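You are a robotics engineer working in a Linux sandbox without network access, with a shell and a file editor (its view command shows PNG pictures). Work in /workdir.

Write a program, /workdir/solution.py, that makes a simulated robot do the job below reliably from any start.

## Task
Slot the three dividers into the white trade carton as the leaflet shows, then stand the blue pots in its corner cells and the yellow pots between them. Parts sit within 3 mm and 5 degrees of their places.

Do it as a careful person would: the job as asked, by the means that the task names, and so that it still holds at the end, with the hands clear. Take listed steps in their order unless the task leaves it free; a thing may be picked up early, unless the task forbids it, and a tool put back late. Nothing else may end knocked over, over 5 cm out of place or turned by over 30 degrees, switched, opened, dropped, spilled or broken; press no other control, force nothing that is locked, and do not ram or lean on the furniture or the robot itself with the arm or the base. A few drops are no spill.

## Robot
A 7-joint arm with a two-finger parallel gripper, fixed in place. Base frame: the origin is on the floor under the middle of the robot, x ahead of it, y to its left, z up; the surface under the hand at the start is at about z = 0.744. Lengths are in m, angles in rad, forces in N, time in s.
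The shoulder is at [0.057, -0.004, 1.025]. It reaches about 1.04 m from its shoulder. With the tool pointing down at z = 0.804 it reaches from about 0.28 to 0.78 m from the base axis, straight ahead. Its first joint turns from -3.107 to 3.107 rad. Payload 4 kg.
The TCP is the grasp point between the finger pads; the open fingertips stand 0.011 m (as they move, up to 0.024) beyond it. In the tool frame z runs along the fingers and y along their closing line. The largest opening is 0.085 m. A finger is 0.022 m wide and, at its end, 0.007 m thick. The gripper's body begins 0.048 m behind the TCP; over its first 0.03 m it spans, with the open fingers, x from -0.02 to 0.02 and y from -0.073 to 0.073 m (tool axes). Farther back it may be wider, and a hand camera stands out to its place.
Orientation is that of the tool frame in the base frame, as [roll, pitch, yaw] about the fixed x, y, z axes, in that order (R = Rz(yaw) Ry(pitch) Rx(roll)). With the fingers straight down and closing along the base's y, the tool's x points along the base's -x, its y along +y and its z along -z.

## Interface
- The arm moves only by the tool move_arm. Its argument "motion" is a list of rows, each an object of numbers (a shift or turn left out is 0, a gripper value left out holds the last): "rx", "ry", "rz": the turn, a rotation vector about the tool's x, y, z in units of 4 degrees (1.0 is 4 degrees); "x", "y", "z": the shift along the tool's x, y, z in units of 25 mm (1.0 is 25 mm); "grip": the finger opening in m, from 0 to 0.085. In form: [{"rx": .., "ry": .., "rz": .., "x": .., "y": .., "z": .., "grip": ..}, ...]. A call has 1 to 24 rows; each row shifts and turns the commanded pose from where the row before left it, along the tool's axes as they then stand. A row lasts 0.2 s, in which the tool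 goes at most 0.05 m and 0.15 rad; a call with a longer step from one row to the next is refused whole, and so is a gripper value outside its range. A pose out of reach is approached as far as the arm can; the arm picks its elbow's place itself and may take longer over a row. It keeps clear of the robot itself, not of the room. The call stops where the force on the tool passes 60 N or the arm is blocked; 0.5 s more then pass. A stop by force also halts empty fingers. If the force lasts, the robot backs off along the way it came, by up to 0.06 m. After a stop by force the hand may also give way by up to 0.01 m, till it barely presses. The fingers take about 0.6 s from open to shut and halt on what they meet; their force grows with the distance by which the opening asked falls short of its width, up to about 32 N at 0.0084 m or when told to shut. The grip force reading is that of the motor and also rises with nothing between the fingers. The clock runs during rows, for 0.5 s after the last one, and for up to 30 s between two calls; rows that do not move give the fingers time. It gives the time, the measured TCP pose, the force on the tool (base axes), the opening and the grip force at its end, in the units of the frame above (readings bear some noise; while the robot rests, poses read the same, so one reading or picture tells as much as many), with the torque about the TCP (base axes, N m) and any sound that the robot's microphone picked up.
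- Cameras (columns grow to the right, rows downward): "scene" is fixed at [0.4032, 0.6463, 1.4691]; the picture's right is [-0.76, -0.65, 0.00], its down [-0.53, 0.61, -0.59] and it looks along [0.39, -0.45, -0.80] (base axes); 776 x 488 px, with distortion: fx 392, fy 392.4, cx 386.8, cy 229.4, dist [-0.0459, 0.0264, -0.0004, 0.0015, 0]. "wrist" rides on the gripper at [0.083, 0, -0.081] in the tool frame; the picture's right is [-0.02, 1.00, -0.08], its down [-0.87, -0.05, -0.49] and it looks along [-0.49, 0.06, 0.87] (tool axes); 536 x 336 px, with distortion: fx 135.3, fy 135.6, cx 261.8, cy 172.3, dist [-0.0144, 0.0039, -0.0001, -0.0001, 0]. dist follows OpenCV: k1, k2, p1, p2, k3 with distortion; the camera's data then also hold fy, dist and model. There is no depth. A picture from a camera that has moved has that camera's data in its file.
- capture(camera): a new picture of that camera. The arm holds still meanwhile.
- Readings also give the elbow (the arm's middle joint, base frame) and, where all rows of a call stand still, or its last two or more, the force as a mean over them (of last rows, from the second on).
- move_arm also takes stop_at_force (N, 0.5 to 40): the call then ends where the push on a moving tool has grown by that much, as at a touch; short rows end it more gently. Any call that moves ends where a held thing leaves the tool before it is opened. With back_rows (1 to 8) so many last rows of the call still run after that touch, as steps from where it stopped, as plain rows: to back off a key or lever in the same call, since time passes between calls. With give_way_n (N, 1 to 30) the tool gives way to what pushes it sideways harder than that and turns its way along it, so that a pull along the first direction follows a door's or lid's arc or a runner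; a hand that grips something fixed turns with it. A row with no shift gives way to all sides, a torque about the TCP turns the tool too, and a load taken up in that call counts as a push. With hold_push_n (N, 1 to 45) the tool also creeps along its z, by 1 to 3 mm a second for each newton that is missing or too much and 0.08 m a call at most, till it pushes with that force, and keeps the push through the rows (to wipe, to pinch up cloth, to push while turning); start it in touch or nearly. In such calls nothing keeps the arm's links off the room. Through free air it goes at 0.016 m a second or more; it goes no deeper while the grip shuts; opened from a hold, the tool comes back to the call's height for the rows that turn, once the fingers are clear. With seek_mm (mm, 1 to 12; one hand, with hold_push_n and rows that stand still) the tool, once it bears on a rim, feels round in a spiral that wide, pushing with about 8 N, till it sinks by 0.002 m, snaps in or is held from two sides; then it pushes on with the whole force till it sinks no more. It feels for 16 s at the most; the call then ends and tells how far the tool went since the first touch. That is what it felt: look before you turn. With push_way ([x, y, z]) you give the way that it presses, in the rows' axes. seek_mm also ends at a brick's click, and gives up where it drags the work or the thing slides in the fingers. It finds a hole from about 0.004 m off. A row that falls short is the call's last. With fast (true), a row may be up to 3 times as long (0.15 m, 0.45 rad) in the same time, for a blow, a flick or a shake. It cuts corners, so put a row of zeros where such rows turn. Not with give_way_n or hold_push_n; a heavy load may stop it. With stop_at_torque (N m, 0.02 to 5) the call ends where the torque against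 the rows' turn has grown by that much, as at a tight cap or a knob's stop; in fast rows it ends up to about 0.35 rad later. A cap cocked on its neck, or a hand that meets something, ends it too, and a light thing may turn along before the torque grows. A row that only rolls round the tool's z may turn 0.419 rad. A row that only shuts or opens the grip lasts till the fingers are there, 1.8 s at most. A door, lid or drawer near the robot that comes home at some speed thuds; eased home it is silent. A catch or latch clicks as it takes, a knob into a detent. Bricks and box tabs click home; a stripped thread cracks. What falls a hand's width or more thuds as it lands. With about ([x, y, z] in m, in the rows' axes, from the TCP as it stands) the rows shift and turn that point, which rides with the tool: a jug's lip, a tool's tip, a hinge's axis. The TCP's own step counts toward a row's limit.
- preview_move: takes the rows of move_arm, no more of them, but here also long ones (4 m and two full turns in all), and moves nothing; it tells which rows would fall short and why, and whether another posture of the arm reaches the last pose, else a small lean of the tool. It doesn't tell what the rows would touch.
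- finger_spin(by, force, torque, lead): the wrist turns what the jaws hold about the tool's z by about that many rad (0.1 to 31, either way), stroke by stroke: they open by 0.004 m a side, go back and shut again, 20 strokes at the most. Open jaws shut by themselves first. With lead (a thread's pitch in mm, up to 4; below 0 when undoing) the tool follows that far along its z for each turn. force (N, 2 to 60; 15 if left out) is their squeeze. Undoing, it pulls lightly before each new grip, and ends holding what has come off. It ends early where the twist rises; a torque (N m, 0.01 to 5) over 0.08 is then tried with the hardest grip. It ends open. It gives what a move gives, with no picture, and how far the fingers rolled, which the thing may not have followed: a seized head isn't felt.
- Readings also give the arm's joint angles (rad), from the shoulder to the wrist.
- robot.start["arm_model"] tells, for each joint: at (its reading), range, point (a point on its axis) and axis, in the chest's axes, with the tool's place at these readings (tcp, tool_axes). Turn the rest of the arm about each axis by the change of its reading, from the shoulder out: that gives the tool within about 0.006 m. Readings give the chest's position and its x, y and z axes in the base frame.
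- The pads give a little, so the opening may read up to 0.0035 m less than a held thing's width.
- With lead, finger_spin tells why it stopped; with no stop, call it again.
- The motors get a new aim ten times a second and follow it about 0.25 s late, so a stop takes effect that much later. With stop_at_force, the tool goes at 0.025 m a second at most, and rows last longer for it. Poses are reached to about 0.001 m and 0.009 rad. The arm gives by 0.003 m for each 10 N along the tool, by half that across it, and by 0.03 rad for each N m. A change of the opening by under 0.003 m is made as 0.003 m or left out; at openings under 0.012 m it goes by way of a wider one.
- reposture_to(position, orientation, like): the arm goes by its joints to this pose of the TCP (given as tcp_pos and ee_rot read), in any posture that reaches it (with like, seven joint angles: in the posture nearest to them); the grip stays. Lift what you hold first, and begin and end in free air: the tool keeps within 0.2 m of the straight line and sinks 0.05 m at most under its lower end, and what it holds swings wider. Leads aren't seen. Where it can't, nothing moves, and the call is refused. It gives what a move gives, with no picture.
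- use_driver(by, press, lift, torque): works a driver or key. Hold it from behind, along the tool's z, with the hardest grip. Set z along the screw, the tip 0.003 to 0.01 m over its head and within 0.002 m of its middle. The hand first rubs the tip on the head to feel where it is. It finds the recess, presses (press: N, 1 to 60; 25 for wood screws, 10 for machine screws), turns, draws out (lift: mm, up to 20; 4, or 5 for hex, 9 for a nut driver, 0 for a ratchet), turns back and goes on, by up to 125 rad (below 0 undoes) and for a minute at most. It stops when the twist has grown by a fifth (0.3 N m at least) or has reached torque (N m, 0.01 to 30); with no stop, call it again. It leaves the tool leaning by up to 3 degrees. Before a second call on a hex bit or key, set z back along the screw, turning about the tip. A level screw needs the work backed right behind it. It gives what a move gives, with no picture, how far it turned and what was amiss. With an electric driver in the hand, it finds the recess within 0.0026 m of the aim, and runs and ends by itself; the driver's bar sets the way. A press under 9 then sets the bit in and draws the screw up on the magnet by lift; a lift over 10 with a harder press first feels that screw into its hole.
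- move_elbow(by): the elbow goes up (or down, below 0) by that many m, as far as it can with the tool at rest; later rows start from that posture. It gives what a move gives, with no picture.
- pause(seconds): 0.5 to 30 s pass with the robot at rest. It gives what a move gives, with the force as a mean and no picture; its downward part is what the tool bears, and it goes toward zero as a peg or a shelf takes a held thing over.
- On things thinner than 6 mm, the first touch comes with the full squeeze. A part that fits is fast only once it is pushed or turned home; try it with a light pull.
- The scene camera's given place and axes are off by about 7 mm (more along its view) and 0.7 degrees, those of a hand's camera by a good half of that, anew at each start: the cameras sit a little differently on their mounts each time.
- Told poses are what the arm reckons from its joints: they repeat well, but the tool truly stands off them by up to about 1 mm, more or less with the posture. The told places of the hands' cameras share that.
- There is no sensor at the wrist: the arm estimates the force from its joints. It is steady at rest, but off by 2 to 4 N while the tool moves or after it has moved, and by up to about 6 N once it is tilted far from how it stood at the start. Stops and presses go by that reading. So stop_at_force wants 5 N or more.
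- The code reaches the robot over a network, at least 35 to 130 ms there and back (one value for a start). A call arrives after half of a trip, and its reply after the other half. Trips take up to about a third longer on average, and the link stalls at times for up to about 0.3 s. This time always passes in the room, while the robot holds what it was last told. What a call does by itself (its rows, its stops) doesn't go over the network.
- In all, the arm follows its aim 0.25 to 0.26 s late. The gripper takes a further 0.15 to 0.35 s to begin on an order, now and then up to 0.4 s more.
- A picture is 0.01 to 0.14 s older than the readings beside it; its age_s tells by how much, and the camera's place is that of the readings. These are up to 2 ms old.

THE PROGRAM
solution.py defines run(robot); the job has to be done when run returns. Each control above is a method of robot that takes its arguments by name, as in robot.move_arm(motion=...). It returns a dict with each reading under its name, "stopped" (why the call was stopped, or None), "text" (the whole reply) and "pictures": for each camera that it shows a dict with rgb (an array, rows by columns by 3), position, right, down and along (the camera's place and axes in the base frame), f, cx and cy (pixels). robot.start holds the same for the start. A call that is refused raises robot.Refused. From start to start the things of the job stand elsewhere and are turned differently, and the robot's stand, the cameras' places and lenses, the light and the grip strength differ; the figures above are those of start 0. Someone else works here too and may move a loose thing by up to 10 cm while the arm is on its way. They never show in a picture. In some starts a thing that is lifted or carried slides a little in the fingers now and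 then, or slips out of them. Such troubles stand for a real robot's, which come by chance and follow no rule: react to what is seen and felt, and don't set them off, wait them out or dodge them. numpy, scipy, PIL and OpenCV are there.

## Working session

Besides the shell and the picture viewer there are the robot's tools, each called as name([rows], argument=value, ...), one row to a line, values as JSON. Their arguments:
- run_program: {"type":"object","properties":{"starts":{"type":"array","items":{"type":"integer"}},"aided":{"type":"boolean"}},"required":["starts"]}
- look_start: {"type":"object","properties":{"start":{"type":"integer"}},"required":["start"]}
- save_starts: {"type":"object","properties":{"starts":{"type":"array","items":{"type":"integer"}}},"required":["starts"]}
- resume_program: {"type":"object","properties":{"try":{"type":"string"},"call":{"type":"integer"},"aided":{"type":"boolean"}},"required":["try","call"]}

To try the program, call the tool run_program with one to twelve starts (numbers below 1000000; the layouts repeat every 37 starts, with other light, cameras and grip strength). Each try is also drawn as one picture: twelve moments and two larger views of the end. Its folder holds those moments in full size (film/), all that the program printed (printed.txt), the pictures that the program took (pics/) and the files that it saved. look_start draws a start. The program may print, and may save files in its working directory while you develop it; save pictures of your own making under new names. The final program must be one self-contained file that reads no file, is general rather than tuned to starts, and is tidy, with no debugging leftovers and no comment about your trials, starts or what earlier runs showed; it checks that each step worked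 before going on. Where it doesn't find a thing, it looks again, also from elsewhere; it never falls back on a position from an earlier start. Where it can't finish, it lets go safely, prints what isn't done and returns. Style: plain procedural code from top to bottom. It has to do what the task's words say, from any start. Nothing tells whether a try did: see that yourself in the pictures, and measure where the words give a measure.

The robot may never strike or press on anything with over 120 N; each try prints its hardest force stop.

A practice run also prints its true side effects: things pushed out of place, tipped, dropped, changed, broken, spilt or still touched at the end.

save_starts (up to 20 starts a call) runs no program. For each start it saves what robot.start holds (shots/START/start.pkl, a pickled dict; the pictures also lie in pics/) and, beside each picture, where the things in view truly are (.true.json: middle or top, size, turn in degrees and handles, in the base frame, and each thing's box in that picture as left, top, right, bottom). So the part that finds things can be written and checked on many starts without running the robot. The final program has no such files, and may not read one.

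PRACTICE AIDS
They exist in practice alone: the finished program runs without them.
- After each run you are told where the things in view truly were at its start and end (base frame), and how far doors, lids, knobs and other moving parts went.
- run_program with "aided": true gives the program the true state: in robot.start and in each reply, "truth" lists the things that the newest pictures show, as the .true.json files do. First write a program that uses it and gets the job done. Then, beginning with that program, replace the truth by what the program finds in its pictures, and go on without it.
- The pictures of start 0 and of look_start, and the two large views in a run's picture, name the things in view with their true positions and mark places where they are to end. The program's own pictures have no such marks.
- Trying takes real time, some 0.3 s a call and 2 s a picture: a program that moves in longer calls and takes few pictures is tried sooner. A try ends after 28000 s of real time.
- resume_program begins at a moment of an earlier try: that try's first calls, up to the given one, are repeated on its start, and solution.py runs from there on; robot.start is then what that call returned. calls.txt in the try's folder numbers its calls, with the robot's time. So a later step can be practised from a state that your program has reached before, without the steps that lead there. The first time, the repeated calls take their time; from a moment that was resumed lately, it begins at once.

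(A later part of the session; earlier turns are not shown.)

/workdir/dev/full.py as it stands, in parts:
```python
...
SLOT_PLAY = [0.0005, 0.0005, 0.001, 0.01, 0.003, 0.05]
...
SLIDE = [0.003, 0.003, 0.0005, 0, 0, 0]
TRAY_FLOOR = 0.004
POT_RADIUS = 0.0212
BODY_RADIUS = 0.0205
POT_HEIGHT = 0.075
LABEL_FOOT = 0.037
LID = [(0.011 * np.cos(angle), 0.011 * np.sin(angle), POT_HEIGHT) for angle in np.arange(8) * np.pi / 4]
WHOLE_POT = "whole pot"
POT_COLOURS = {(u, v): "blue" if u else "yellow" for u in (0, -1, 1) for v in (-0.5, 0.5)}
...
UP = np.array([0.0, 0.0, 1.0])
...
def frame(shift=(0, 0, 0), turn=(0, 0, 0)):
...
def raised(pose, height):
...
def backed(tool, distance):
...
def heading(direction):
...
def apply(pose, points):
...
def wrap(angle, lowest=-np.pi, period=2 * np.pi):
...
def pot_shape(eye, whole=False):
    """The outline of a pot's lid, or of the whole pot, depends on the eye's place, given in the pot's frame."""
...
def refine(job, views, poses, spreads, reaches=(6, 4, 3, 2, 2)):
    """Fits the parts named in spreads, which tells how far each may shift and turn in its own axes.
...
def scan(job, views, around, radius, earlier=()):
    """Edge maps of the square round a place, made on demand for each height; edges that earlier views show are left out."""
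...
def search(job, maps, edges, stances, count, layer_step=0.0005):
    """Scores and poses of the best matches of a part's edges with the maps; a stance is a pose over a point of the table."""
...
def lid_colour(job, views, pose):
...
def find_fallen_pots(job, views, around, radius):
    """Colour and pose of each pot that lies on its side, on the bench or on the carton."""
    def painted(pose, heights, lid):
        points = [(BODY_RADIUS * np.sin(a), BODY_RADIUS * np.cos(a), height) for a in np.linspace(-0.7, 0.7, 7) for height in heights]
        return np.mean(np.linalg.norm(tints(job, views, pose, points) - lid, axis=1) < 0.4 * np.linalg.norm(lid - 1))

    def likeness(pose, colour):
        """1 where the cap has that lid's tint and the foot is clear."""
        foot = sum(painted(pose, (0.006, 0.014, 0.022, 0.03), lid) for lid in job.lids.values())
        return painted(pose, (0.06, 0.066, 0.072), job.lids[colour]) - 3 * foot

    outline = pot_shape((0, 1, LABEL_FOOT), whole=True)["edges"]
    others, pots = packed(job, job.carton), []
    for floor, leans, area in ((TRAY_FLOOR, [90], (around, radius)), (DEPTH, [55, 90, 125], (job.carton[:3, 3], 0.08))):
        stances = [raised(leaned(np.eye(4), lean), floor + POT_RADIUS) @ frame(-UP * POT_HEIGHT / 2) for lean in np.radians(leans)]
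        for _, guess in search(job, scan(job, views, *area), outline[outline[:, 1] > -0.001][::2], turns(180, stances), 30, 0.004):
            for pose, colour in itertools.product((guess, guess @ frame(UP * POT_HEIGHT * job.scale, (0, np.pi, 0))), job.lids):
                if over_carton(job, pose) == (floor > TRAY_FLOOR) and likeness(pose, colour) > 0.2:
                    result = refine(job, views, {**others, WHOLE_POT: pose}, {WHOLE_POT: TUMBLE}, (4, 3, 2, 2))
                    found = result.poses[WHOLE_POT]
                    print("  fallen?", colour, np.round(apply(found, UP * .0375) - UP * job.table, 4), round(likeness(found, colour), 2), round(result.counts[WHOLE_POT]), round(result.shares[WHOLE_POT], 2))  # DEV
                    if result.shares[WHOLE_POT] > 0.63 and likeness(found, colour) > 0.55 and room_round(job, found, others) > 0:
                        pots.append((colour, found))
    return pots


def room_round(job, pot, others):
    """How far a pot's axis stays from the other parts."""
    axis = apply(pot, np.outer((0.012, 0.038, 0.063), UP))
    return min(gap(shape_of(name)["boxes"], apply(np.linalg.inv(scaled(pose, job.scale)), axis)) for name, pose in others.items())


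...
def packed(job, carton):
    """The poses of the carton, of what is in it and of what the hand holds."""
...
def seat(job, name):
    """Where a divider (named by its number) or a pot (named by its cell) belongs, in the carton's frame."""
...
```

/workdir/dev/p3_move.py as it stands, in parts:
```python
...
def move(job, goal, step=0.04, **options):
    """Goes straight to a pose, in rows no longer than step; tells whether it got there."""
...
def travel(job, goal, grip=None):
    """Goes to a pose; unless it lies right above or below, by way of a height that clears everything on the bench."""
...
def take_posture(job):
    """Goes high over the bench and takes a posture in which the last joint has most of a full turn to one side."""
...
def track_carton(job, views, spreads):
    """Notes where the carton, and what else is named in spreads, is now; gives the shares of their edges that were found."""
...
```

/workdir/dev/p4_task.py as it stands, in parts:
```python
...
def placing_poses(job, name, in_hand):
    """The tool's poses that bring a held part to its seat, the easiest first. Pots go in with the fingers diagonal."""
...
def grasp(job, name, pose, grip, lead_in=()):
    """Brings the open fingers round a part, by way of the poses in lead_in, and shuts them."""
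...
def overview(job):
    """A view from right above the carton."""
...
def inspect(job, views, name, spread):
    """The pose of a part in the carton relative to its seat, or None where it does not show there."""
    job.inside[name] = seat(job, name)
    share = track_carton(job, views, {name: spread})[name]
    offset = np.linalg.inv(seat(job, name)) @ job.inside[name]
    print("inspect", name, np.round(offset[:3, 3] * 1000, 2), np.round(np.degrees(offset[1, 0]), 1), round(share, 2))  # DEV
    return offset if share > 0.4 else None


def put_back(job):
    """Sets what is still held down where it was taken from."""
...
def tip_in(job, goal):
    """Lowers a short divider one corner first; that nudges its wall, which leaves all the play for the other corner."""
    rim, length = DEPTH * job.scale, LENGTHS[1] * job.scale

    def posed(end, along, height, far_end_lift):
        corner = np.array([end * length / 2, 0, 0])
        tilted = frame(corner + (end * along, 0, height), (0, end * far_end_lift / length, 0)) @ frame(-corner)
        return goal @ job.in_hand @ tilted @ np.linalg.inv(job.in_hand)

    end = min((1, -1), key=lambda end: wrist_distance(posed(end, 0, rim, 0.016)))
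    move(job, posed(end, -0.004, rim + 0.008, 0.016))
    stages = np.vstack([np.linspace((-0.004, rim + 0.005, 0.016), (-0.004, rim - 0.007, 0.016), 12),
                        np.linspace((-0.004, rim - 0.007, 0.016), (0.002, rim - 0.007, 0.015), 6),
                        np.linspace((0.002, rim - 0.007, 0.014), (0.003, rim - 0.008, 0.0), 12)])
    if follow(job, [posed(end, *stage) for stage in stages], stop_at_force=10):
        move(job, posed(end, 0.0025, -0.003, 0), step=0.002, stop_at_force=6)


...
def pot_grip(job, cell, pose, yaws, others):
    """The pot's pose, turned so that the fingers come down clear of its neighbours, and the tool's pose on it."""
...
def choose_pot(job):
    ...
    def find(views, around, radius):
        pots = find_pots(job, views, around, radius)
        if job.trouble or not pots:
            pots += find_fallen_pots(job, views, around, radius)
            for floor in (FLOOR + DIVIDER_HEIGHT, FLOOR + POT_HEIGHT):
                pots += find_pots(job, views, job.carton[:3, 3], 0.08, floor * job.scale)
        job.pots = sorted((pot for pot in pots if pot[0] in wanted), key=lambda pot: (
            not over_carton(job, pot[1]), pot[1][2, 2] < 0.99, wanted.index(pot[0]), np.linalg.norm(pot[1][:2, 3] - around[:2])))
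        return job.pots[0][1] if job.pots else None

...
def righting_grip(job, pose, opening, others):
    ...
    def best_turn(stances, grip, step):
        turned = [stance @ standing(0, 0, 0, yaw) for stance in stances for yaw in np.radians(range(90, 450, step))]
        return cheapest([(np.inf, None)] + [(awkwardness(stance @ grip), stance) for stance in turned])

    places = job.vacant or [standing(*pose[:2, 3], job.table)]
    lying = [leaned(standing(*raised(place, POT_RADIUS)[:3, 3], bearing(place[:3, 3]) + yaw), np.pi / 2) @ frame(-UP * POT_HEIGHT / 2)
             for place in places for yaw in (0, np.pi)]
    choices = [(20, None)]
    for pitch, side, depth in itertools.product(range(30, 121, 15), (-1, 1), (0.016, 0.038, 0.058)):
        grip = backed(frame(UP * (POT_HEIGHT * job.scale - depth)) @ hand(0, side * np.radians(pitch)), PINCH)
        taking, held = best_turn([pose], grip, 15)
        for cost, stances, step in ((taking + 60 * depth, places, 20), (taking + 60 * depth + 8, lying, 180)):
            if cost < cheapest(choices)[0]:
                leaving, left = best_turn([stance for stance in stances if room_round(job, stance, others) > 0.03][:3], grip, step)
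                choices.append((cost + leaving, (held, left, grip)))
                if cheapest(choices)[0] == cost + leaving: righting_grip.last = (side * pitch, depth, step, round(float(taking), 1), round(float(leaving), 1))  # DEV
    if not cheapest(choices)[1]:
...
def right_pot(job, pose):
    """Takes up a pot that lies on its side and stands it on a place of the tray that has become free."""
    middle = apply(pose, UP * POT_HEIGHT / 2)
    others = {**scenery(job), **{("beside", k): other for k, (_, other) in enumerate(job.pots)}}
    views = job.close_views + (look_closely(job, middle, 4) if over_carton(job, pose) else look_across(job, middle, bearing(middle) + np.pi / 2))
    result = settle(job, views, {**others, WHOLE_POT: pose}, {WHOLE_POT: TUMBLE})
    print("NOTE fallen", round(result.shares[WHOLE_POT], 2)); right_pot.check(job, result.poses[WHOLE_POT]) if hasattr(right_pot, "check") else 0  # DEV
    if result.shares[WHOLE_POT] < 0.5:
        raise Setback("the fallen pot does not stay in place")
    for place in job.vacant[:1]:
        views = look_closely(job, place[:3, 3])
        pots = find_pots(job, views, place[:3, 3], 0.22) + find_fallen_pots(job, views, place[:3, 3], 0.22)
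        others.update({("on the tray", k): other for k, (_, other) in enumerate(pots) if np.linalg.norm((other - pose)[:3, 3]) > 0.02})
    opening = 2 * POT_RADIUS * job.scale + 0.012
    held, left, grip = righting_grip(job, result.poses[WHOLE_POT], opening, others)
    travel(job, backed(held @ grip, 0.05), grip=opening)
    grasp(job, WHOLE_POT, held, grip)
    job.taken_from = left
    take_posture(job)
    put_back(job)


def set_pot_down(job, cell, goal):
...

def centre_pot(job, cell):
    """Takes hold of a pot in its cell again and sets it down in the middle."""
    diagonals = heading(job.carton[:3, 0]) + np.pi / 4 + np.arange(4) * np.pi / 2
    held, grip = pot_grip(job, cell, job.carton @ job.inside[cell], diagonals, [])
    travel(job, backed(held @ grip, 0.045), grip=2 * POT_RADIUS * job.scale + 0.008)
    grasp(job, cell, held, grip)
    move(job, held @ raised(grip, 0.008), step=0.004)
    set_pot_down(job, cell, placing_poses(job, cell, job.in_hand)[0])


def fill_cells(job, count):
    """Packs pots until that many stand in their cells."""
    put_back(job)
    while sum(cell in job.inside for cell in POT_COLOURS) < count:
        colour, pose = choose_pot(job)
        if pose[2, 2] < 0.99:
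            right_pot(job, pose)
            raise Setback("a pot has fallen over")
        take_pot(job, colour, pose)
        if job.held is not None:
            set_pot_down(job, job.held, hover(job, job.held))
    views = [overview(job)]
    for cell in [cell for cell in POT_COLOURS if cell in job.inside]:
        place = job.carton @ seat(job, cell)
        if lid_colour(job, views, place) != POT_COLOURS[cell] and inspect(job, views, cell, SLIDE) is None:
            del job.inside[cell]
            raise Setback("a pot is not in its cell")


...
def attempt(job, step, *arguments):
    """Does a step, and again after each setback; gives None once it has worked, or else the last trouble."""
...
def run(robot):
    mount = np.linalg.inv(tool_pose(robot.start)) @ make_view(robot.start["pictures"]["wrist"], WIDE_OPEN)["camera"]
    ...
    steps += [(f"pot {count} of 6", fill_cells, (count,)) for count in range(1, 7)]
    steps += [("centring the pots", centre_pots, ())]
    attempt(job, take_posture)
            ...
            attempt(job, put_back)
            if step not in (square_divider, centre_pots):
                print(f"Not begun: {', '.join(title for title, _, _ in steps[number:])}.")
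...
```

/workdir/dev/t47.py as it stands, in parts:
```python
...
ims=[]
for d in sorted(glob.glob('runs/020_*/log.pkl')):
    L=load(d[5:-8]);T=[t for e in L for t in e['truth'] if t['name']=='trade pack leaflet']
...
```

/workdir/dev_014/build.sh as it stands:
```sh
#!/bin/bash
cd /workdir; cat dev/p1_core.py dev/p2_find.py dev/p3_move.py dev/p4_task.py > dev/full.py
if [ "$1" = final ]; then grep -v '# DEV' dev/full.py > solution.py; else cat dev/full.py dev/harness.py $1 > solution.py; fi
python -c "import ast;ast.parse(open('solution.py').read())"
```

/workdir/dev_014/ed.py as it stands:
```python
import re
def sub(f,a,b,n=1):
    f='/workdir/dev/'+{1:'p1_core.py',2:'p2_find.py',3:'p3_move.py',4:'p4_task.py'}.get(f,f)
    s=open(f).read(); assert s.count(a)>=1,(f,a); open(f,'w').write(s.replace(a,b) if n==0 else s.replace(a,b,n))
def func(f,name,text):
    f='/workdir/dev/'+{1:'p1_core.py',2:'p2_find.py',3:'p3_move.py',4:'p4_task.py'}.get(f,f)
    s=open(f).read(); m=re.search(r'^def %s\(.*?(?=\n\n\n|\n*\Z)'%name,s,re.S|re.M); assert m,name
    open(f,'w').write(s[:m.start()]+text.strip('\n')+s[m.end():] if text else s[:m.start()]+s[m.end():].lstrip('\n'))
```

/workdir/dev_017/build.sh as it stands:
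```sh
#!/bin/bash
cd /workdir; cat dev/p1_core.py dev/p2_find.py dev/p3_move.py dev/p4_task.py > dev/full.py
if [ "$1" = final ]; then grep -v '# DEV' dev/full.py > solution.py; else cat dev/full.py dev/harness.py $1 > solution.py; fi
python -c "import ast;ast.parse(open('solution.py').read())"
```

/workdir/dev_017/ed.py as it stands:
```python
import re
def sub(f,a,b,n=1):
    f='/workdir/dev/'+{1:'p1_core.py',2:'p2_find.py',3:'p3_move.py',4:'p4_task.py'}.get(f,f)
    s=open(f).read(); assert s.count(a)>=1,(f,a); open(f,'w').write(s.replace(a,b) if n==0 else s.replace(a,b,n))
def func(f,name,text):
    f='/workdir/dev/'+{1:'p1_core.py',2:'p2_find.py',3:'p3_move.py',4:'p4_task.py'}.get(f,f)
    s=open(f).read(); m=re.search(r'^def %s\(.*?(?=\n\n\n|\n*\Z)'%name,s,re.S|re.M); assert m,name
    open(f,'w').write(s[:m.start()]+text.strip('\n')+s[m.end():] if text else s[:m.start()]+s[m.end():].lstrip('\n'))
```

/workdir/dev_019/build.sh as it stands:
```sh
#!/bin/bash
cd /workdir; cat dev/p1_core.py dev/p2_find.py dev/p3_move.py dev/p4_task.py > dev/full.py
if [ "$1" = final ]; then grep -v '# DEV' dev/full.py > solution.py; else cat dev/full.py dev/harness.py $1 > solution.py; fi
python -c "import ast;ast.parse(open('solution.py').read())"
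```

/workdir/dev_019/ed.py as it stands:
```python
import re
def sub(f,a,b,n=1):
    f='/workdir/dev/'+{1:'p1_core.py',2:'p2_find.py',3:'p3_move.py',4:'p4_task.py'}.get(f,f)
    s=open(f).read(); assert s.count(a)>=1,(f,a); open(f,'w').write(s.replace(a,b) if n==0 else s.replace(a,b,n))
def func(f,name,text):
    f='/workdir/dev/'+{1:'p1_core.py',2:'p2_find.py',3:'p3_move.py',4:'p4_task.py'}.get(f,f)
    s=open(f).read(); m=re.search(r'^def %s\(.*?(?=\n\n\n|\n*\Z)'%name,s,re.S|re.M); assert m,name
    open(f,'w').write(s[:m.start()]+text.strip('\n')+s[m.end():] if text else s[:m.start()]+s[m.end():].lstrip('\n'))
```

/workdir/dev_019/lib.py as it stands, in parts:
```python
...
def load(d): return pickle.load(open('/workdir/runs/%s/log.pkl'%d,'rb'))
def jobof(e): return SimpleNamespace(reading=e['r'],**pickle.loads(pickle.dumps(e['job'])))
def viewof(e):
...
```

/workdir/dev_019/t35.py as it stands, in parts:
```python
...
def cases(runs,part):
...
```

```bash
cd /workdir; cat > dev/t48.py <<'E'
import os; os.environ['OPENBLAS_NUM_THREADS']='1'
from lib import *
import io,contextlib
cv2.setNumThreads(1)
D=sorted(glob.glob('runs/020_*/log.pkl'))+['runs/019_start23/log.pkl','runs/019_start34/log.pkl']+sorted(glob.glob('runs/018_*/log.pkl'))
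for d in D[int(sys.argv[1])::2]:
    L=load(d[5:-8]);o=[]
    for e in L:
        if e['tag'].endswith('fill_cells/overview/look_at'):
            job=jobof(e);views=[viewof(e)];c=[t for t in e['truth'] if 'carton' in t['name']][0];s=''
            for i in (1,2):
                job.inside[i]=seat(job,i)
                with contextlib.redirect_stdout(io.StringIO()): sh=track_carton(job,views,{i:SLOT_PLAY})[i]
                off=np.linalg.inv(seat(job,i))@job.inside[i]
                T=[t for t in e['truth'] if t['name']=='short divider' and np.linalg.norm((job.carton@seat(job,i))[:2,3]-t['centre'][:2])<.01]
                s+=' %.1f(%s,%d)'%(np.degrees(off[1,0]),int(wrap(T[0]['yaw']-c['yaw'],-45,90)) if T else '?',sh*100)
            o.append(s)
    print(d[5:-8].replace('start',''),' |'.join(o[:6]),flush=True)
E
python dev/t48.py 0 > /tmp/a & python dev/t48.py 1; wait; cat /tmp/a
```

```text
020_38  -0.1(1,77) -0.3(0,73) | -0.1(1,58) 0.0(0,72) | 0.2(1,72) 0.0(0,29) | -2.1(1,27) -0.2(0,75) | -2.3(1,28) -0.3(0,65) | -2.2(1,38) 2.0(0,47)
020_40  -0.5(0,72) -0.0(0,50) | -0.6(0,40) 0.1(0,80) | -2.5(0,40) 0.2(0,89) | -1.0(0,28) -3.0(0,62) | -0.7(0,24) 0.5(0,50) | -0.6(0,28) 0.3(0,63)
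020_42  -0.5(0,75) 0.6(1,79) | 0.7(0,38) 0.6(1,74) | 0.5(0,29) 0.4(1,76) | -0.7(0,31) 0.4(1,78) | -0.4(0,38) 0.6(1,67) | 2.4(0,30) 0.5(1,62)
020_44  1.5(2,77) -0.7(0,73) | -1.8(2,47) 0.2(0,78) | -1.5(2,34) -0.0(0,75) | -1.3(2,31) 0.3(0,79) | -1.3(2,43) -0.0(0,69) | -1.0(2,36) 0.0(0,67)
020_46  -0.1(0,69) 0.2(0,85) | -0.1(0,67) 0.3(0,81) | 0.0(0,70) 0.2(0,81) | -0.6(0,49) 0.1(0,83) | -0.2(0,57) 0.1(0,71) | 0.1(0,56) 0.2(0,65)
020_48  -0.1(0,56) -0.1(0,84) | -0.4(0,49) -0.3(0,77) | -0.2(0,41) -0.2(0,81) | 2.0(0,20) -0.3(0,78) | 0.4(0,35) -0.1(0,70) | 0.3(0,33) -0.2(0,63)
019_34  2.0(0,62) 0.3(0,86) | 1.3(0,59) 0.4(0,87) | -7.7(-7,30) -2.6(0,63) | -0.2(-6,30) 0.0(0,63) | 0.0(-6,41) -0.8(0,39)
018_13 
018_15 
018_34 
018_9 
020_37  -0.3(0,63) -0.7(0,78) | 1.2(0,40) 2.1(0,55) | 1.0(0,28) -0.6(0,75) | 1.2(0,31) -0.6(0,71) | 2.3(0,38) 1.7(0,54) | 1.6(0,25) -0.9(0,60)
020_39  -1.9(-1,61) -1.0(0,77) | -0.7(-1,64) -0.9(0,73) | -0.9(-1,56) -0.9(0,72) | 0.9(-1,36) -0.9(0,69) | 1.0(-1,38) -0.8(0,81) | 1.0(-1,38) -0.9(0,76)
020_41  -0.8(0,61) -1.5(-1,77) | 0.1(0,64) -0.8(-1,60) | -0.1(0,50) -1.4(-1,66) | 2.4(0,34) -0.8(-1,60) | 1.8(0,43) -0.9(-1,59) | 0.2(0,40) -1.5(-1,54)
020_43  1.5(2,61) 1.4(1,77) | 1.6(2,54) 1.5(1,69) | -1.2(2,45) 1.4(1,79) | 3.3(2,40) 1.3(1,70) | 0.4(2,31) 1.3(1,58) | 0.2(2,34) -1.1(1,53)
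020_45  0.0(-1,77) 0.1(0,87) | -0.1(-1,61) 0.3(0,82) | 0.1(-1,46) 0.1(0,87) | -0.5(-1,51) 0.1(0,87) | -0.3(-1,56) 0.2(0,83) | -0.2(-1,50) 0.2(0,68)
020_47  -0.6(0,72) -0.7(0,78) | 0.2(0,55) -0.8(0,70) | -0.8(0,68) -1.7(0,31) | 1.6(0,41) -0.6(0,76) | 1.3(0,42) -0.2(0,58) | 1.0(0,48) -0.4(0,52)
019_23  0.9(1,77) 0.3(0,85) | 0.7(1,57) 0.3(0,71) | -8.0(-13,35) -7.7(-14,35) | -5.0(-8,34) -10.5(-14,36) | -4.4(-8,39) -11.8(-14,36)
018_11 
018_14 
018_23 
018_6 
```

```bash
cd /workdir/dev; python - <<'E'
from ed import *
func(4,'centre_pot','''
def centre_pot(job, cell, detours=()):
    """Takes hold of a pot in its cell again and sets it down in the middle, after any detours along the carton."""
    diagonals = heading(job.carton[:3, 0]) + np.pi / 4 + np.arange(4) * np.pi / 2
    held, grip = pot_grip(job, cell, job.carton @ job.inside[cell], diagonals, [])
    travel(job, backed(held @ grip, 0.045), grip=2 * POT_RADIUS * job.scale + 0.008)
    grasp(job, cell, held, grip)
    move(job, held @ raised(grip, 0.008), step=0.004)
    goal = placing_poses(job, cell, job.in_hand)[0]
    for detour in detours:
        move(job, frame(detour * job.carton[:3, 0]) @ raised(goal, 0.008), step=0.001, stop_at_force=8)
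    set_pot_down(job, cell, goal)


def spread_dividers(job):
    """A dropped pot may knock a short divider askew; moving the yellow pots through their play pushes it back."""
    put_back(job)
    if any(name not in range(3) for name in job.astray):
        for cell in ((0, -0.5), (0, 0.5)):
            if cell in job.inside and inspect(job, [overview(job)], cell, SLIDE) is not None:
                centre_pot(job, cell, (-POT_PLAY, POT_PLAY))
''')
sub(1,'POT_HEIGHT = 0.075\n','POT_HEIGHT = 0.075\nPOT_PLAY = 0.003\n')
sub(4,'''    """Packs pots until that many stand in their cells."""
    put_back(job)
''','''    """Packs pots until that many stand in their cells."""
    if job.held is not None:
        spread_dividers(job)
''')
sub(4,'''    steps += [("centring the pots", centre_pots, ())]''','''    steps += [("spreading the short dividers", spread_dividers, ()), ("centring the pots", centre_pots, ())]''')
sub(4,'if step not in (square_divider, centre_pots):','if step in (gauge, slot_divider, fill_cells):')
E
cd ..; cat > dev/x5.py <<'E'
# resume from a logged job state
def experiment(robot):
    import glob
    best=min(((abs(e['r']['t']-robot.start['t'])+100*np.linalg.norm(np.subtract(e['r']['tcp_pos'],robot.start['tcp_pos'])),e['job']) for e in pickle.load(open('/workdir/dev/states.pkl','rb'))),key=lambda a:a[0])
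    print('resume',best[0])
    job=run.job=SimpleNamespace(robot=robot,reading=robot.start,close_views=[],stock_views=[],**best[1])
    n=sum(c in job.inside for c in POT_COLOURS)
    for step,a in [(fill_cells,(k,)) for k in range(n+1,7)]+[(spread_dividers,()),(centre_pots,())]:
        print('step',step.__name__,a,attempt(job,step,*a))
    take_posture(job)
E
grep -n "overview" runs/019_start23/printed.txt | sed -n 3,7p; grep -n "overview" runs/019_start34/printed.txt | sed -n 3,7p
python - <<'E'
import sys; sys.path.insert(0,'dev')
from lib import *
pickle.dump([dict(r=e['r'],job=e['job']) for s in (23,34) for e in load('019_start%d'%s) if e['tag'].endswith('fill_cells/overview/look_at')],open('dev/states.pkl','wb'))
E
dev/build.sh dev/x5.py; sed -n 292,300p runs/019_start23/calls.txt | cut -c1-100
```

```text
218:[234] pic 56 attempt/attempt/fill_cells/overview/look_at t=408
249:[266] pic 64 attempt/attempt/fill_cells/overview/look_at t=453
281:[293] pic 70 attempt/attempt/fill_cells/overview/look_at t=500
515:[424] pic 101 attempt/attempt/fill_cells/overview/look_at t=764
535:[452] pic 107 attempt/attempt/fill_cells/overview/look_at t=804
260:[209] pic 55 attempt/attempt/fill_cells/overview/look_at t=346
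284:[237] pic 61 attempt/attempt/fill_cells/overview/look_at t=383
384:[289] pic 72 attempt/attempt/fill_cells/overview/look_at t=470
619:[375] pic 91 attempt/attempt/fill_cells/overview/look_at t=651
778:[438] pic 105 attempt/attempt/fill_cells/overview/look_at t=788
292 499.7 s move_arm
293 499.8 s capture
294 500.7 s move_arm
295 503.6 s move_arm
296 503.6 s capture
297 506.8 s move_arm
298 506.9 s capture
299 508.2 s move_arm
300 510.0 s move_arm
```

resume_program(try="019_start23", call=293, aided=true)

```text
start 23: the program ran to its end; ended at 840 s after 223 calls; force stops 0; side effects: none; picture: runs/021_start23/film.png
truly, at the start (base frame, m): white trade carton middle [0.615, 0.229, 0.764], turned -79.0 degrees; long divider middle [0.515, 0.472, 0.768], turned 86.0 degrees; short divider middle [0.478, 0.475, 0.768], turned 86.0 degrees; short divider middle [0.441, 0.478, 0.768], turned 86.0 degrees; blue tab pot middle [0.621, 0.071, 0.777], turned 119.0 degrees; blue tab pot middle [0.696, 0.001, 0.777], turned 165.0 degrees; blue tab pot middle [0.702, -0.065, 0.777], turned 44.0 degrees; blue tab pot middle [0.623, -0.013, 0.777], turned 12.0 degrees; yellow sleeve pot middle [0.68, 0.075, 0.777], turned -50.0 degrees; yellow sleeve pot middle [0.62, -0.079, 0.777], turned -65.0 degrees; green knob middle [0.434, -0.228, 0.756], turned 97.0 degrees; yellow clamp strip middle [0.485, -0.338, 0.76], turned -173.0 degrees; comb board middle [0.445, -0.317, 0.746], turned -83.0 degrees; black comb middle [0.41, -0.346, 0.755], turned -173.0 degrees; grid bar middle [0.578, -0.362, 0.759], turned -90.0 degrees; grid bar middle [0.62, -0.362, 0.759], turned -90.0 degrees
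truly, at the end (base frame, m): white trade carton middle [0.61, 0.224, 0.764], turned -79.0 degrees; long divider middle [0.61, 0.224, 0.765], turned 101.0 degrees; short divider middle [0.614, 0.199, 0.765], turned 9.0 degrees; short divider middle [0.605, 0.249, 0.765], turned 11.0 degrees; blue tab pot middle [0.643, 0.18, 0.777], turned 109.0 degrees; blue tab pot middle [0.624, 0.278, 0.777], turned 151.0 degrees; blue tab pot middle [0.575, 0.268, 0.777], turned 40.0 degrees; blue tab pot middle [0.594, 0.171, 0.777], turned -45.0 degrees; yellow sleeve pot middle [0.633, 0.229, 0.777], turned -55.0 degrees; yellow sleeve pot middle [0.585, 0.218, 0.777], turned -66.0 degrees; grey pot tray middle [0.662, 0.003, 0.744], turned -83.0 degrees; trade pack leaflet middle [0.86, 0.116, 0.87], turned -88.0 degrees
```

resume_program(try="019_start34", call=289, aided=true)

```text
start 34: the program ran to its end; ended at 2884 s after 716 calls; force stops 0; side effects: none; picture: runs/022_start34/film.png
truly, at the start (base frame, m): white trade carton middle [0.538, 0.31, 0.773], turned -94.0 degrees; long divider middle [0.509, 0.518, 0.778], turned 105.0 degrees; short divider middle [0.472, 0.508, 0.778], turned 105.0 degrees; short divider middle [0.435, 0.498, 0.778], turned 105.0 degrees; blue tab pot middle [0.401, 0.148, 0.786], turned 167.0 degrees; blue tab pot middle [0.484, 0.098, 0.786], turned -117.0 degrees; blue tab pot middle [0.496, 0.007, 0.786], turned 92.0 degrees; blue tab pot middle [0.414, 0.077, 0.786], turned -131.0 degrees; yellow sleeve pot middle [0.459, 0.181, 0.786], turned -27.0 degrees; yellow sleeve pot middle [0.418, -0.007, 0.786], turned 128.0 degrees; divider block middle [0.472, 0.508, 0.755], turned -75.0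 degrees; new heater bar middle [0.396, 0.703, 0.767], turned -64.0 degrees
truly, at the end (base frame, m): white trade carton middle [0.534, 0.309, 0.773], turned -94.0 degrees; long divider middle [0.534, 0.308, 0.774], turned 86.0 degrees; short divider middle [0.532, 0.283, 0.774], turned 174.0 degrees; short divider middle [0.536, 0.334, 0.774], turned 175.0 degrees; blue tab pot middle [0.505, 0.259, 0.786], turned -152.0 degrees; blue tab pot middle [0.424, 0.303, 0.783], turned -27.0 degrees; blue tab pot middle [0.556, 0.257, 0.786], turned 62.0 degrees; blue tab pot middle [0.563, 0.357, 0.786], turned -170.0 degrees; yellow sleeve pot middle [0.509, 0.31, 0.786], turned -17.0 degrees; yellow sleeve pot middle [0.559, 0.308, 0.786], turned 108.0 degrees; grey pot tray middle [0.448, 0.081, 0.752], turned -75.0 degrees; trade pack leaflet middle [0.742, 0.263, 0.878], turned -78.0 degrees; green knob middle [0.411, -0.165, 0.764], turned 104.0 degrees; grid bar middle [0.666, -0.175, 0.767], turned -67.0 degrees; grid bar middle [0.626, -0.192, 0.767], turned -67.0 degrees; grid bar middle [0.589, -0.208, 0.767], turned -67.0 degrees
truly, parts that move: bag sealer arm turns from 0 (shut) to 108 (open) degrees: 108 at the start, 108 to 108 on the way, 108 at the end
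```

```bash
cd /workdir; for r in 021_start23 022_start34; do echo == $r; grep -E "^(resume|step|SETBACK|inspect|left over|CRASH|END)|STOP" runs/$r/printed.txt | cut -c1-130 | uniq -c | head -70; done
```

```text
== 021_start23
      1 resume 0.12236067977501817
      1 [21] STOP experiment/attempt/fill_cells/set_pot_down/move stopped in row 6: the force on the tool changed by as much as was asked;
      1 left over 0.04624174088448707
      1 SETBACK (4,) the pot does not go into its cell
      1 inspect (0, -0.5) [-2.72  0.33 -0.31] 0.0 0.86
      1 left over -0.0005100041158115909
      1 inspect (0, 0.5) [ 5.99  2.59 -0.38] -0.0 0.85
      1 [65] STOP experiment/attempt/fill_cells/spread_dividers/centre_pot/set_pot_down/move stopped in row 4: the force on the tool chang
      1 left over -0.00038059148693070366
      1 left over -0.0018387162307715865
      1 step fill_cells (4,) None
      1 left over -0.001975202395159248
      1 step fill_cells (5,) None
      1 left over -0.0013828746833409733
      1 step fill_cells (6,) None
      1 inspect (0, -0.5) [-0.52 -0.17 -0.4 ] 0.0 0.84
      1 left over -9.623234689848381e-05
      1 inspect (0, 0.5) [ 0.04  0.08 -0.42] 0.0 0.82
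      1 [191] STOP experiment/attempt/spread_dividers/centre_pot/set_pot_down/move stopped in row 4: the force on the tool changed by as m
      1 left over -0.00041629338993276477
      1 step spread_dividers () None
      1 inspect (0, -0.5) [ 1.11  0.78 -1.05] -0.0 0.91
      1 inspect (0, 0.5) [-0.95 -0.12 -1.13] -0.0 0.84
      1 inspect (-1, -0.5) [ 0.5   0.1  -0.93] 0.0 0.81
      1 inspect (-1, 0.5) [-2.77 -3.23 -0.85] 0.0 0.82
      1 inspect (1, -0.5) [ 0.75  0.07 -0.93] -0.0 0.67
      1 inspect (1, 0.5) [-0.21  0.14 -0.89] -0.0 0.61
      1 left over -0.0008531597038259342
      1 SETBACK (9,) a pot is off the middle of its cell
      1 inspect (0, -0.5) [ 1.19  0.83 -1.16] 0.0 0.92
      1 inspect (0, 0.5) [-0.65  0.08 -1.22] 0.0 0.89
      1 inspect (-1, -0.5) [ 0.53  0.28 -1.03] 0.0 0.9
      1 inspect (-1, 0.5) [ 0.01  0.4  -1.09] 0.0 0.91
      1 inspect (1, -0.5) [ 0.92  0.08 -0.99] -0.0 0.62
      1 inspect (1, 0.5) [ 0.1   0.22 -0.95] 0.0 0.63
      1 step centre_pots () None
      1 END t 839.7 cpu 27.610790691000002 pics 34
== 022_start34
      1 resume 0.11414213562375998
      1 left over -0.0006664585832188985
      1 step fill_cells (4,) None
      1 [55] STOP experiment/attempt/fill_cells/right_pot/put_back/move stopped in row 23: the force on the tool changed by as much as was
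      1 SETBACK (5,) a pot has fallen over
      1 left over -0.0005935778718529905
      1 step fill_cells (5,) None
     12 SETBACK (6,) a pot is not to be seen
      1 step fill_cells (6,) a pot is not to be seen
      1 inspect (0, -0.5) [-0.02  1.75 -0.23] -0.0 0.85
      1 left over -0.00023088468093102055
      1 inspect (0, 0.5) [ 0.95  0.18 -0.3 ] 0.0 0.81
      1 left over -0.00010179963446355078
      1 step spread_dividers () None
      1 inspect (0, -0.5) [ 1.11  0.16 -0.48] 0.0 0.91
      1 inspect (0, 0.5) [-0.75 -0.66 -0.54] -0.0 0.89
      1 inspect (-1, -0.5) [ 1.55  0.12 -0.5 ] 0.0 0.89
      1 inspect (-1, 0.5) [-0.01 -0.29 -0.52] 0.0 0.79
      1 inspect (1, -0.5) [-0.59 -0.04 -0.42] -0.0 0.75
      1 inspect (1, 0.5) [-3.3   1.28 -0.06] 0.0 0.38
      1 SETBACK (9,) a pot does not stand properly in its cell
      1 inspect (0, -0.5) [ 0.77  0.04 -0.29] -0.0 0.93
      1 inspect (0, 0.5) [-1.06 -0.55 -0.47] 0.0 0.93
      1 inspect (-1, -0.5) [ 0.97 -0.16 -0.28] 0.0 0.91
      1 inspect (-1, 0.5) [-0.64 -0.29 -0.42] 0.0 0.75
      1 inspect (1, -0.5) [-0.49 -0.39 -0.47] -0.0 0.79
      1 inspect (1, 0.5) [-2.6  1.4 -0.1] 0.0 0.36
      1 SETBACK (9,) a pot does not stand properly in its cell
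      1 inspect (0, -0.5) [ 0.93  0.09 -0.41] -0.0 0.93
      1 inspect (0, 0.5) [-0.8  -0.69 -0.55] -0.0 0.91
      1 inspect (-1, -0.5) [ 1.15 -0.15 -0.45] 0.0 0.89
      1 inspect (-1, 0.5) [-0.47 -0.1  -0.54] -0.0 0.79
      1 inspect (1, -0.5) [-0.49 -0.12 -0.41] -0.0 0.76
      1 inspect (1, 0.5) [-2.84  1.45 -0.01] -0.0 0.37
      1 SETBACK (9,) a pot does not stand properly in its cell
      1 inspect (0, -0.5) [ 1.01  0.04 -0.44] 0.0 0.93
      1 inspect (0, 0.5) [-0.78 -0.68 -0.46] -0.0 0.93
      1 inspect (-1, -0.5) [ 1.38 -0.2  -0.42] 0.0 0.86
      1 inspect (-1, 0.5) [-0.43 -0.31 -0.5 ] 0.0 0.76
      1 inspect (1, -0.5) [-0.51 -0.23 -0.45] -0.0 0.71
      1 inspect (1, 0.5) [-2.95  1.3  -0.1 ] 0.0 0.36
      1 SETBACK (9,) a pot does not stand properly in its cell
      1 inspect (0, -0.5) [ 1.01  0.09 -0.49] -0.0 0.93
      1 inspect (0, 0.5) [-0.82 -0.73 -0.63] -0.0 0.9
      1 inspect (-1, -0.5) [ 1.35 -0.06 -0.52] 0.0 0.9
      1 inspect (-1, 0.5) [-0.36 -0.13 -0.49] 0.0 0.77
      1 inspect (1, -0.5) [-0.6  -0.15 -0.47] -0.0 0.75
      1 inspect (1, 0.5) [-3.14  1.35 -0.03] 0.0 0.36
      1 SETBACK (9,) a pot does not stand properly in its cell
      1 inspect (0, -0.5) [ 1.12  0.08 -0.27] -0.0 0.93
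      1 inspect (0, 0.5) [-0.84 -0.7  -0.51] -0.0 0.9
      1 inspect (-1, -0.5) [ 1.37 -0.08 -0.37] 0.0 0.83
      1 inspect (-1, 0.5) [-0.46 -0.37 -0.49] 0.0 0.78
      1 inspect (1, -0.5) [-0.44 -0.39 -0.47] -0.0 0.72
      1 inspect (1, 0.5) [-2.41  1.45 -0.14] 0.0 0.35
      1 SETBACK (9,) a pot does not stand properly in its cell
      1 inspect (0, -0.5) [ 1.05  0.09 -0.48] 0.0 0.93
      1 inspect (0, 0.5) [-0.92 -0.68 -0.53] 0.0 0.92
      1 inspect (-1, -0.5) [ 1.35 -0.18 -0.42] 0.0 0.89
      1 inspect (-1, 0.5) [-0.41 -0.17 -0.51] 0.0 0.79
      1 inspect (1, -0.5) [-0.53 -0.2  -0.38] -0.0 0.74
      1 inspect (1, 0.5) [-2.83  1.31 -0.05] 0.0 0.37
      1 SETBACK (9,) a pot does not stand properly in its cell
      1 inspect (0, -0.5) [ 1.    0.09 -0.41] -0.0 0.92
      1 inspect (0, 0.5) [-0.75 -0.72 -0.56] -0.0 0.88
      1 inspect (-1, -0.5) [ 1.34 -0.24 -0.51] 0.0 0.84
      1 inspect (-1, 0.5) [-0.38 -0.11 -0.53] 0.0 0.77
      1 inspect (1, -0.5) [-0.57 -0.1  -0.38] -0.0 0.73
      1 inspect (1, 0.5) [-2.83  1.48 -0.02] 0.0 0.39
      1 SETBACK (9,) a pot does not stand properly in its cell
```

```bash
cd /workdir; python dev/ev.py 021 | head -3; python dev/t34.py 021; python dev/t34.py 022; ls runs | tail -3
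```

```text
021_start23 9: l0.0 s1.2/-2d s1.0/0d b0.7 b1.4 b1.7 b1.3 y1.1 y1.6 ['839.7']
      SETBACK (4,) the pot does not go into its cell
      SETBACK (9,) a pot is off the middle of its cell
021_start23 1  [-13 -14]; 42 centre_pot/move [-13  -4]; 60 centre_pot/move [-4 -4]
022_start34 1  [-7  0]
020_start48
021_start23
022_start34
```

```bash
cd /workdir; cat > dev/t49.py <<'E'
import os; os.environ['OPENBLAS_NUM_THREADS']='1'
from t35 import *
cv2.setNumThreads(1)
R=[]
for name,E,kind in cases(('019','022'),int(sys.argv[1])):
    if E[0]['n']<250 and name[:3]=='019': continue
    job=jobof(E[0]);views=[viewof(e) for e in E];T=[t for e in E for t in e['truth'] if t['name'].endswith('pot')]
    around,radius=((0.55,0.15),0.55) if kind=='survey' else (apply(views[1]['tool'],job.mount[:3,3]+0.22*np.array([-.2,0,.98])),0.16)
    others=packed(job,job.carton);U=[t for t in T if t['tilt']>160];hit=0
    for rank,(sc,g) in enumerate(search(job, scan(job, views, around, radius), pot_shape(UP)["edges"][::2], [frame(UP * 0.002)], 30)):
        p=g@frame(UP*POT_HEIGHT*job.scale,(0,np.pi,0))
        if lid_colour(job,views,g) or room_round(job,p,others)<0.01: continue
        r=refine(job,views,{**others,WHOLE_POT:p},{WHOLE_POT:[.004,.004,.002,0,0,0]},(4,3,2));p=r.poses[WHOLE_POT]
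        f=p@frame(UP*POT_HEIGHT*job.scale,(0,np.pi,0));l=refine(job,views,{'pot':f},{'pot':[0]*6},(2,))
        true=any(np.linalg.norm(apply(p,UP*.0375)-t['centre'])<.012 for t in U);hit|=true
        if true or r.shares[WHOLE_POT]+l.shares['pot']>1.05: print(true,name,kind[0],rank,round(r.shares[WHOLE_POT],2),round(l.shares['pot'],2),int(r.counts[WHOLE_POT]),flush=True)
    if U and not hit: print('missed',name,kind[0])
E
python dev/t49.py 0 > /tmp/a & python dev/t49.py 1 > /tmp/b; wait; sort /tmp/a /tmp/b | head -70
```

```text
False 019_23:628 s 27 0.47 0.63 89
True 019_34:260 c 2 0.85 0.79 121
True 019_34:264 c 0 0.73 0.65 151
True 019_34:311 c 3 0.85 0.81 121
True 019_34:315 c 1 0.79 0.7 117
True 019_34:409 c 4 0.81 0.71 120
True 019_34:413 c 5 0.72 0.63 136
True 019_34:441 c 3 0.76 0.56 139
True 019_34:446 s 3 0.7 0.6 116
True 019_34:453 s 3 0.82 0.78 182
True 019_34:460 s 5 0.77 0.66 50
True 019_34:483 c 5 0.84 0.81 121
True 022_34:106 s 3 0.84 0.73 181
True 022_34:113 s 5 0.81 0.67 49
True 022_34:136 c 5 0.83 0.8 121
True 022_34:31 c 1 0.74 0.54 139
True 022_34:62 c 3 0.86 0.76 120
True 022_34:94 c 2 0.74 0.54 139
True 022_34:99 s 2 0.71 0.62 116
missed 019_34:292 c
missed 019_34:378 c
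missed 022_34:3 c
```

```bash
cd /workdir/dev; python - <<'E'
from ed import *
sub(2,'''def room_round(job, pot, others):''','''def find_upturned_pots(job, views, around, radius):
    """The pose of each pot that stands on its lid."""
    others, pots = packed(job, job.carton), []
    for _, guess in search(job, scan(job, views, around, radius), pot_shape(UP)["edges"][::2], [frame(UP * TRAY_FLOOR / 2)], 12):
        if lid_colour(job, views, guess) is None and room_round(job, guess, others) > 0.015:
            result = refine(job, views, {**others, WHOLE_POT: end_for_end(job, guess)}, {WHOLE_POT: [0.004, 0.004, 0.002, 0, 0, 0]}, (4, 3, 2))
            print("  upturned?", np.round(guess[:3, 3], 3), round(result.shares[WHOLE_POT], 2))  # DEV
            if result.shares[WHOLE_POT] > 0.65:
                pots.append(result.poses[WHOLE_POT])
    return pots


def end_for_end(job, pot):
    return pot @ frame(UP * POT_HEIGHT * job.scale, (0, np.pi, 0))


def room_round(job, pot, others):''')
sub(2,'(guess, guess @ frame(UP * POT_HEIGHT * job.scale, (0, np.pi, 0)))','(guess, end_for_end(job, guess))')
sub(4,'''            pots += find_fallen_pots(job, views, around, radius)
''','''            pots += find_fallen_pots(job, views, around, radius)
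            pots += [(wanted[-1], pose) for pose in find_upturned_pots(job, views, around, radius)]
''')
sub(4,'range(30, 121, 15)','range(30, 151, 15)')
sub(4,'Takes up a pot that lies on its side and stands it','Takes up a pot that has fallen over and stands it')
sub(4,'if share > 0.4 else None','if share > 0.45 else None')
E
cd ..; dev/build.sh dev/x5.py
```

```text
(no output)
```

resume_program(try="019_start34", call=438, aided=true)

```text
start 34: the program ran to its end; ended at 1146 s after 156 calls; force stops 0; side effects: none; picture: runs/023_start34/film.png
truly, at the start (base frame, m): white trade carton middle [0.538, 0.31, 0.773], turned -94.0 degrees; long divider middle [0.509, 0.518, 0.778], turned 105.0 degrees; short divider middle [0.472, 0.508, 0.778], turned 105.0 degrees; short divider middle [0.435, 0.498, 0.778], turned 105.0 degrees; blue tab pot middle [0.401, 0.148, 0.786], turned 167.0 degrees; blue tab pot middle [0.484, 0.098, 0.786], turned -117.0 degrees; blue tab pot middle [0.496, 0.007, 0.786], turned 92.0 degrees; blue tab pot middle [0.414, 0.077, 0.786], turned -131.0 degrees; yellow sleeve pot middle [0.459, 0.181, 0.786], turned -27.0 degrees; yellow sleeve pot middle [0.418, -0.007, 0.786], turned 128.0 degrees; divider block middle [0.472, 0.508, 0.755], turned -75.0 degrees; new heater bar middle [0.396, 0.703, 0.767], turned -64.0 degrees
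truly, at the end (base frame, m): white trade carton middle [0.534, 0.309, 0.773], turned -94.0 degrees; long divider middle [0.534, 0.309, 0.774], turned 86.0 degrees; short divider middle [0.532, 0.284, 0.774], turned 174.0 degrees; short divider middle [0.536, 0.334, 0.774], turned 176.0 degrees; blue tab pot middle [0.505, 0.259, 0.786], turned -152.0 degrees; blue tab pot middle [0.512, 0.361, 0.786], turned 134.0 degrees; blue tab pot middle [0.556, 0.257, 0.786], turned 62.0 degrees; blue tab pot middle [0.563, 0.356, 0.786], turned 40.0 degrees; yellow sleeve pot middle [0.509, 0.31, 0.786], turned 23.0 degrees; yellow sleeve pot middle [0.559, 0.307, 0.786], turned 108.0 degrees; grey pot tray middle [0.449, 0.085, 0.752], turned -76.0 degrees; trade pack leaflet middle [0.742, 0.263, 0.878], turned -78.0 degrees; green knob middle [0.411, -0.165, 0.764], turned 104.0 degrees; grid bar middle [0.666, -0.175, 0.767], turned -67.0 degrees; grid bar middle [0.626, -0.192, 0.767], turned -67.0 degrees; grid bar middle [0.589, -0.208, 0.767], turned -67.0 degrees
```

```bash
cd /workdir; python dev/ev.py 023; rm -rf dev_023; cp -r dev dev_023; dev/build.sh dev/x4.py
```

```text
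023_start34 9: l0.0 s0.3/-2d s0.3/0d/T2 b1.6 b0.4 b0.4 b1.5 y0.8 y0.3 ['1146.4']
      NOTE fallen 0.84
      NOTE right (135, 0.038, 180, 0.6, 0.6)
      SETBACK (6,) a pot has fallen over
      NOTE fallen 0.83
      NOTE right (-45, 0.016, 20, 0.6, 0.6)
      SETBACK (6,) a pot has fallen over
```

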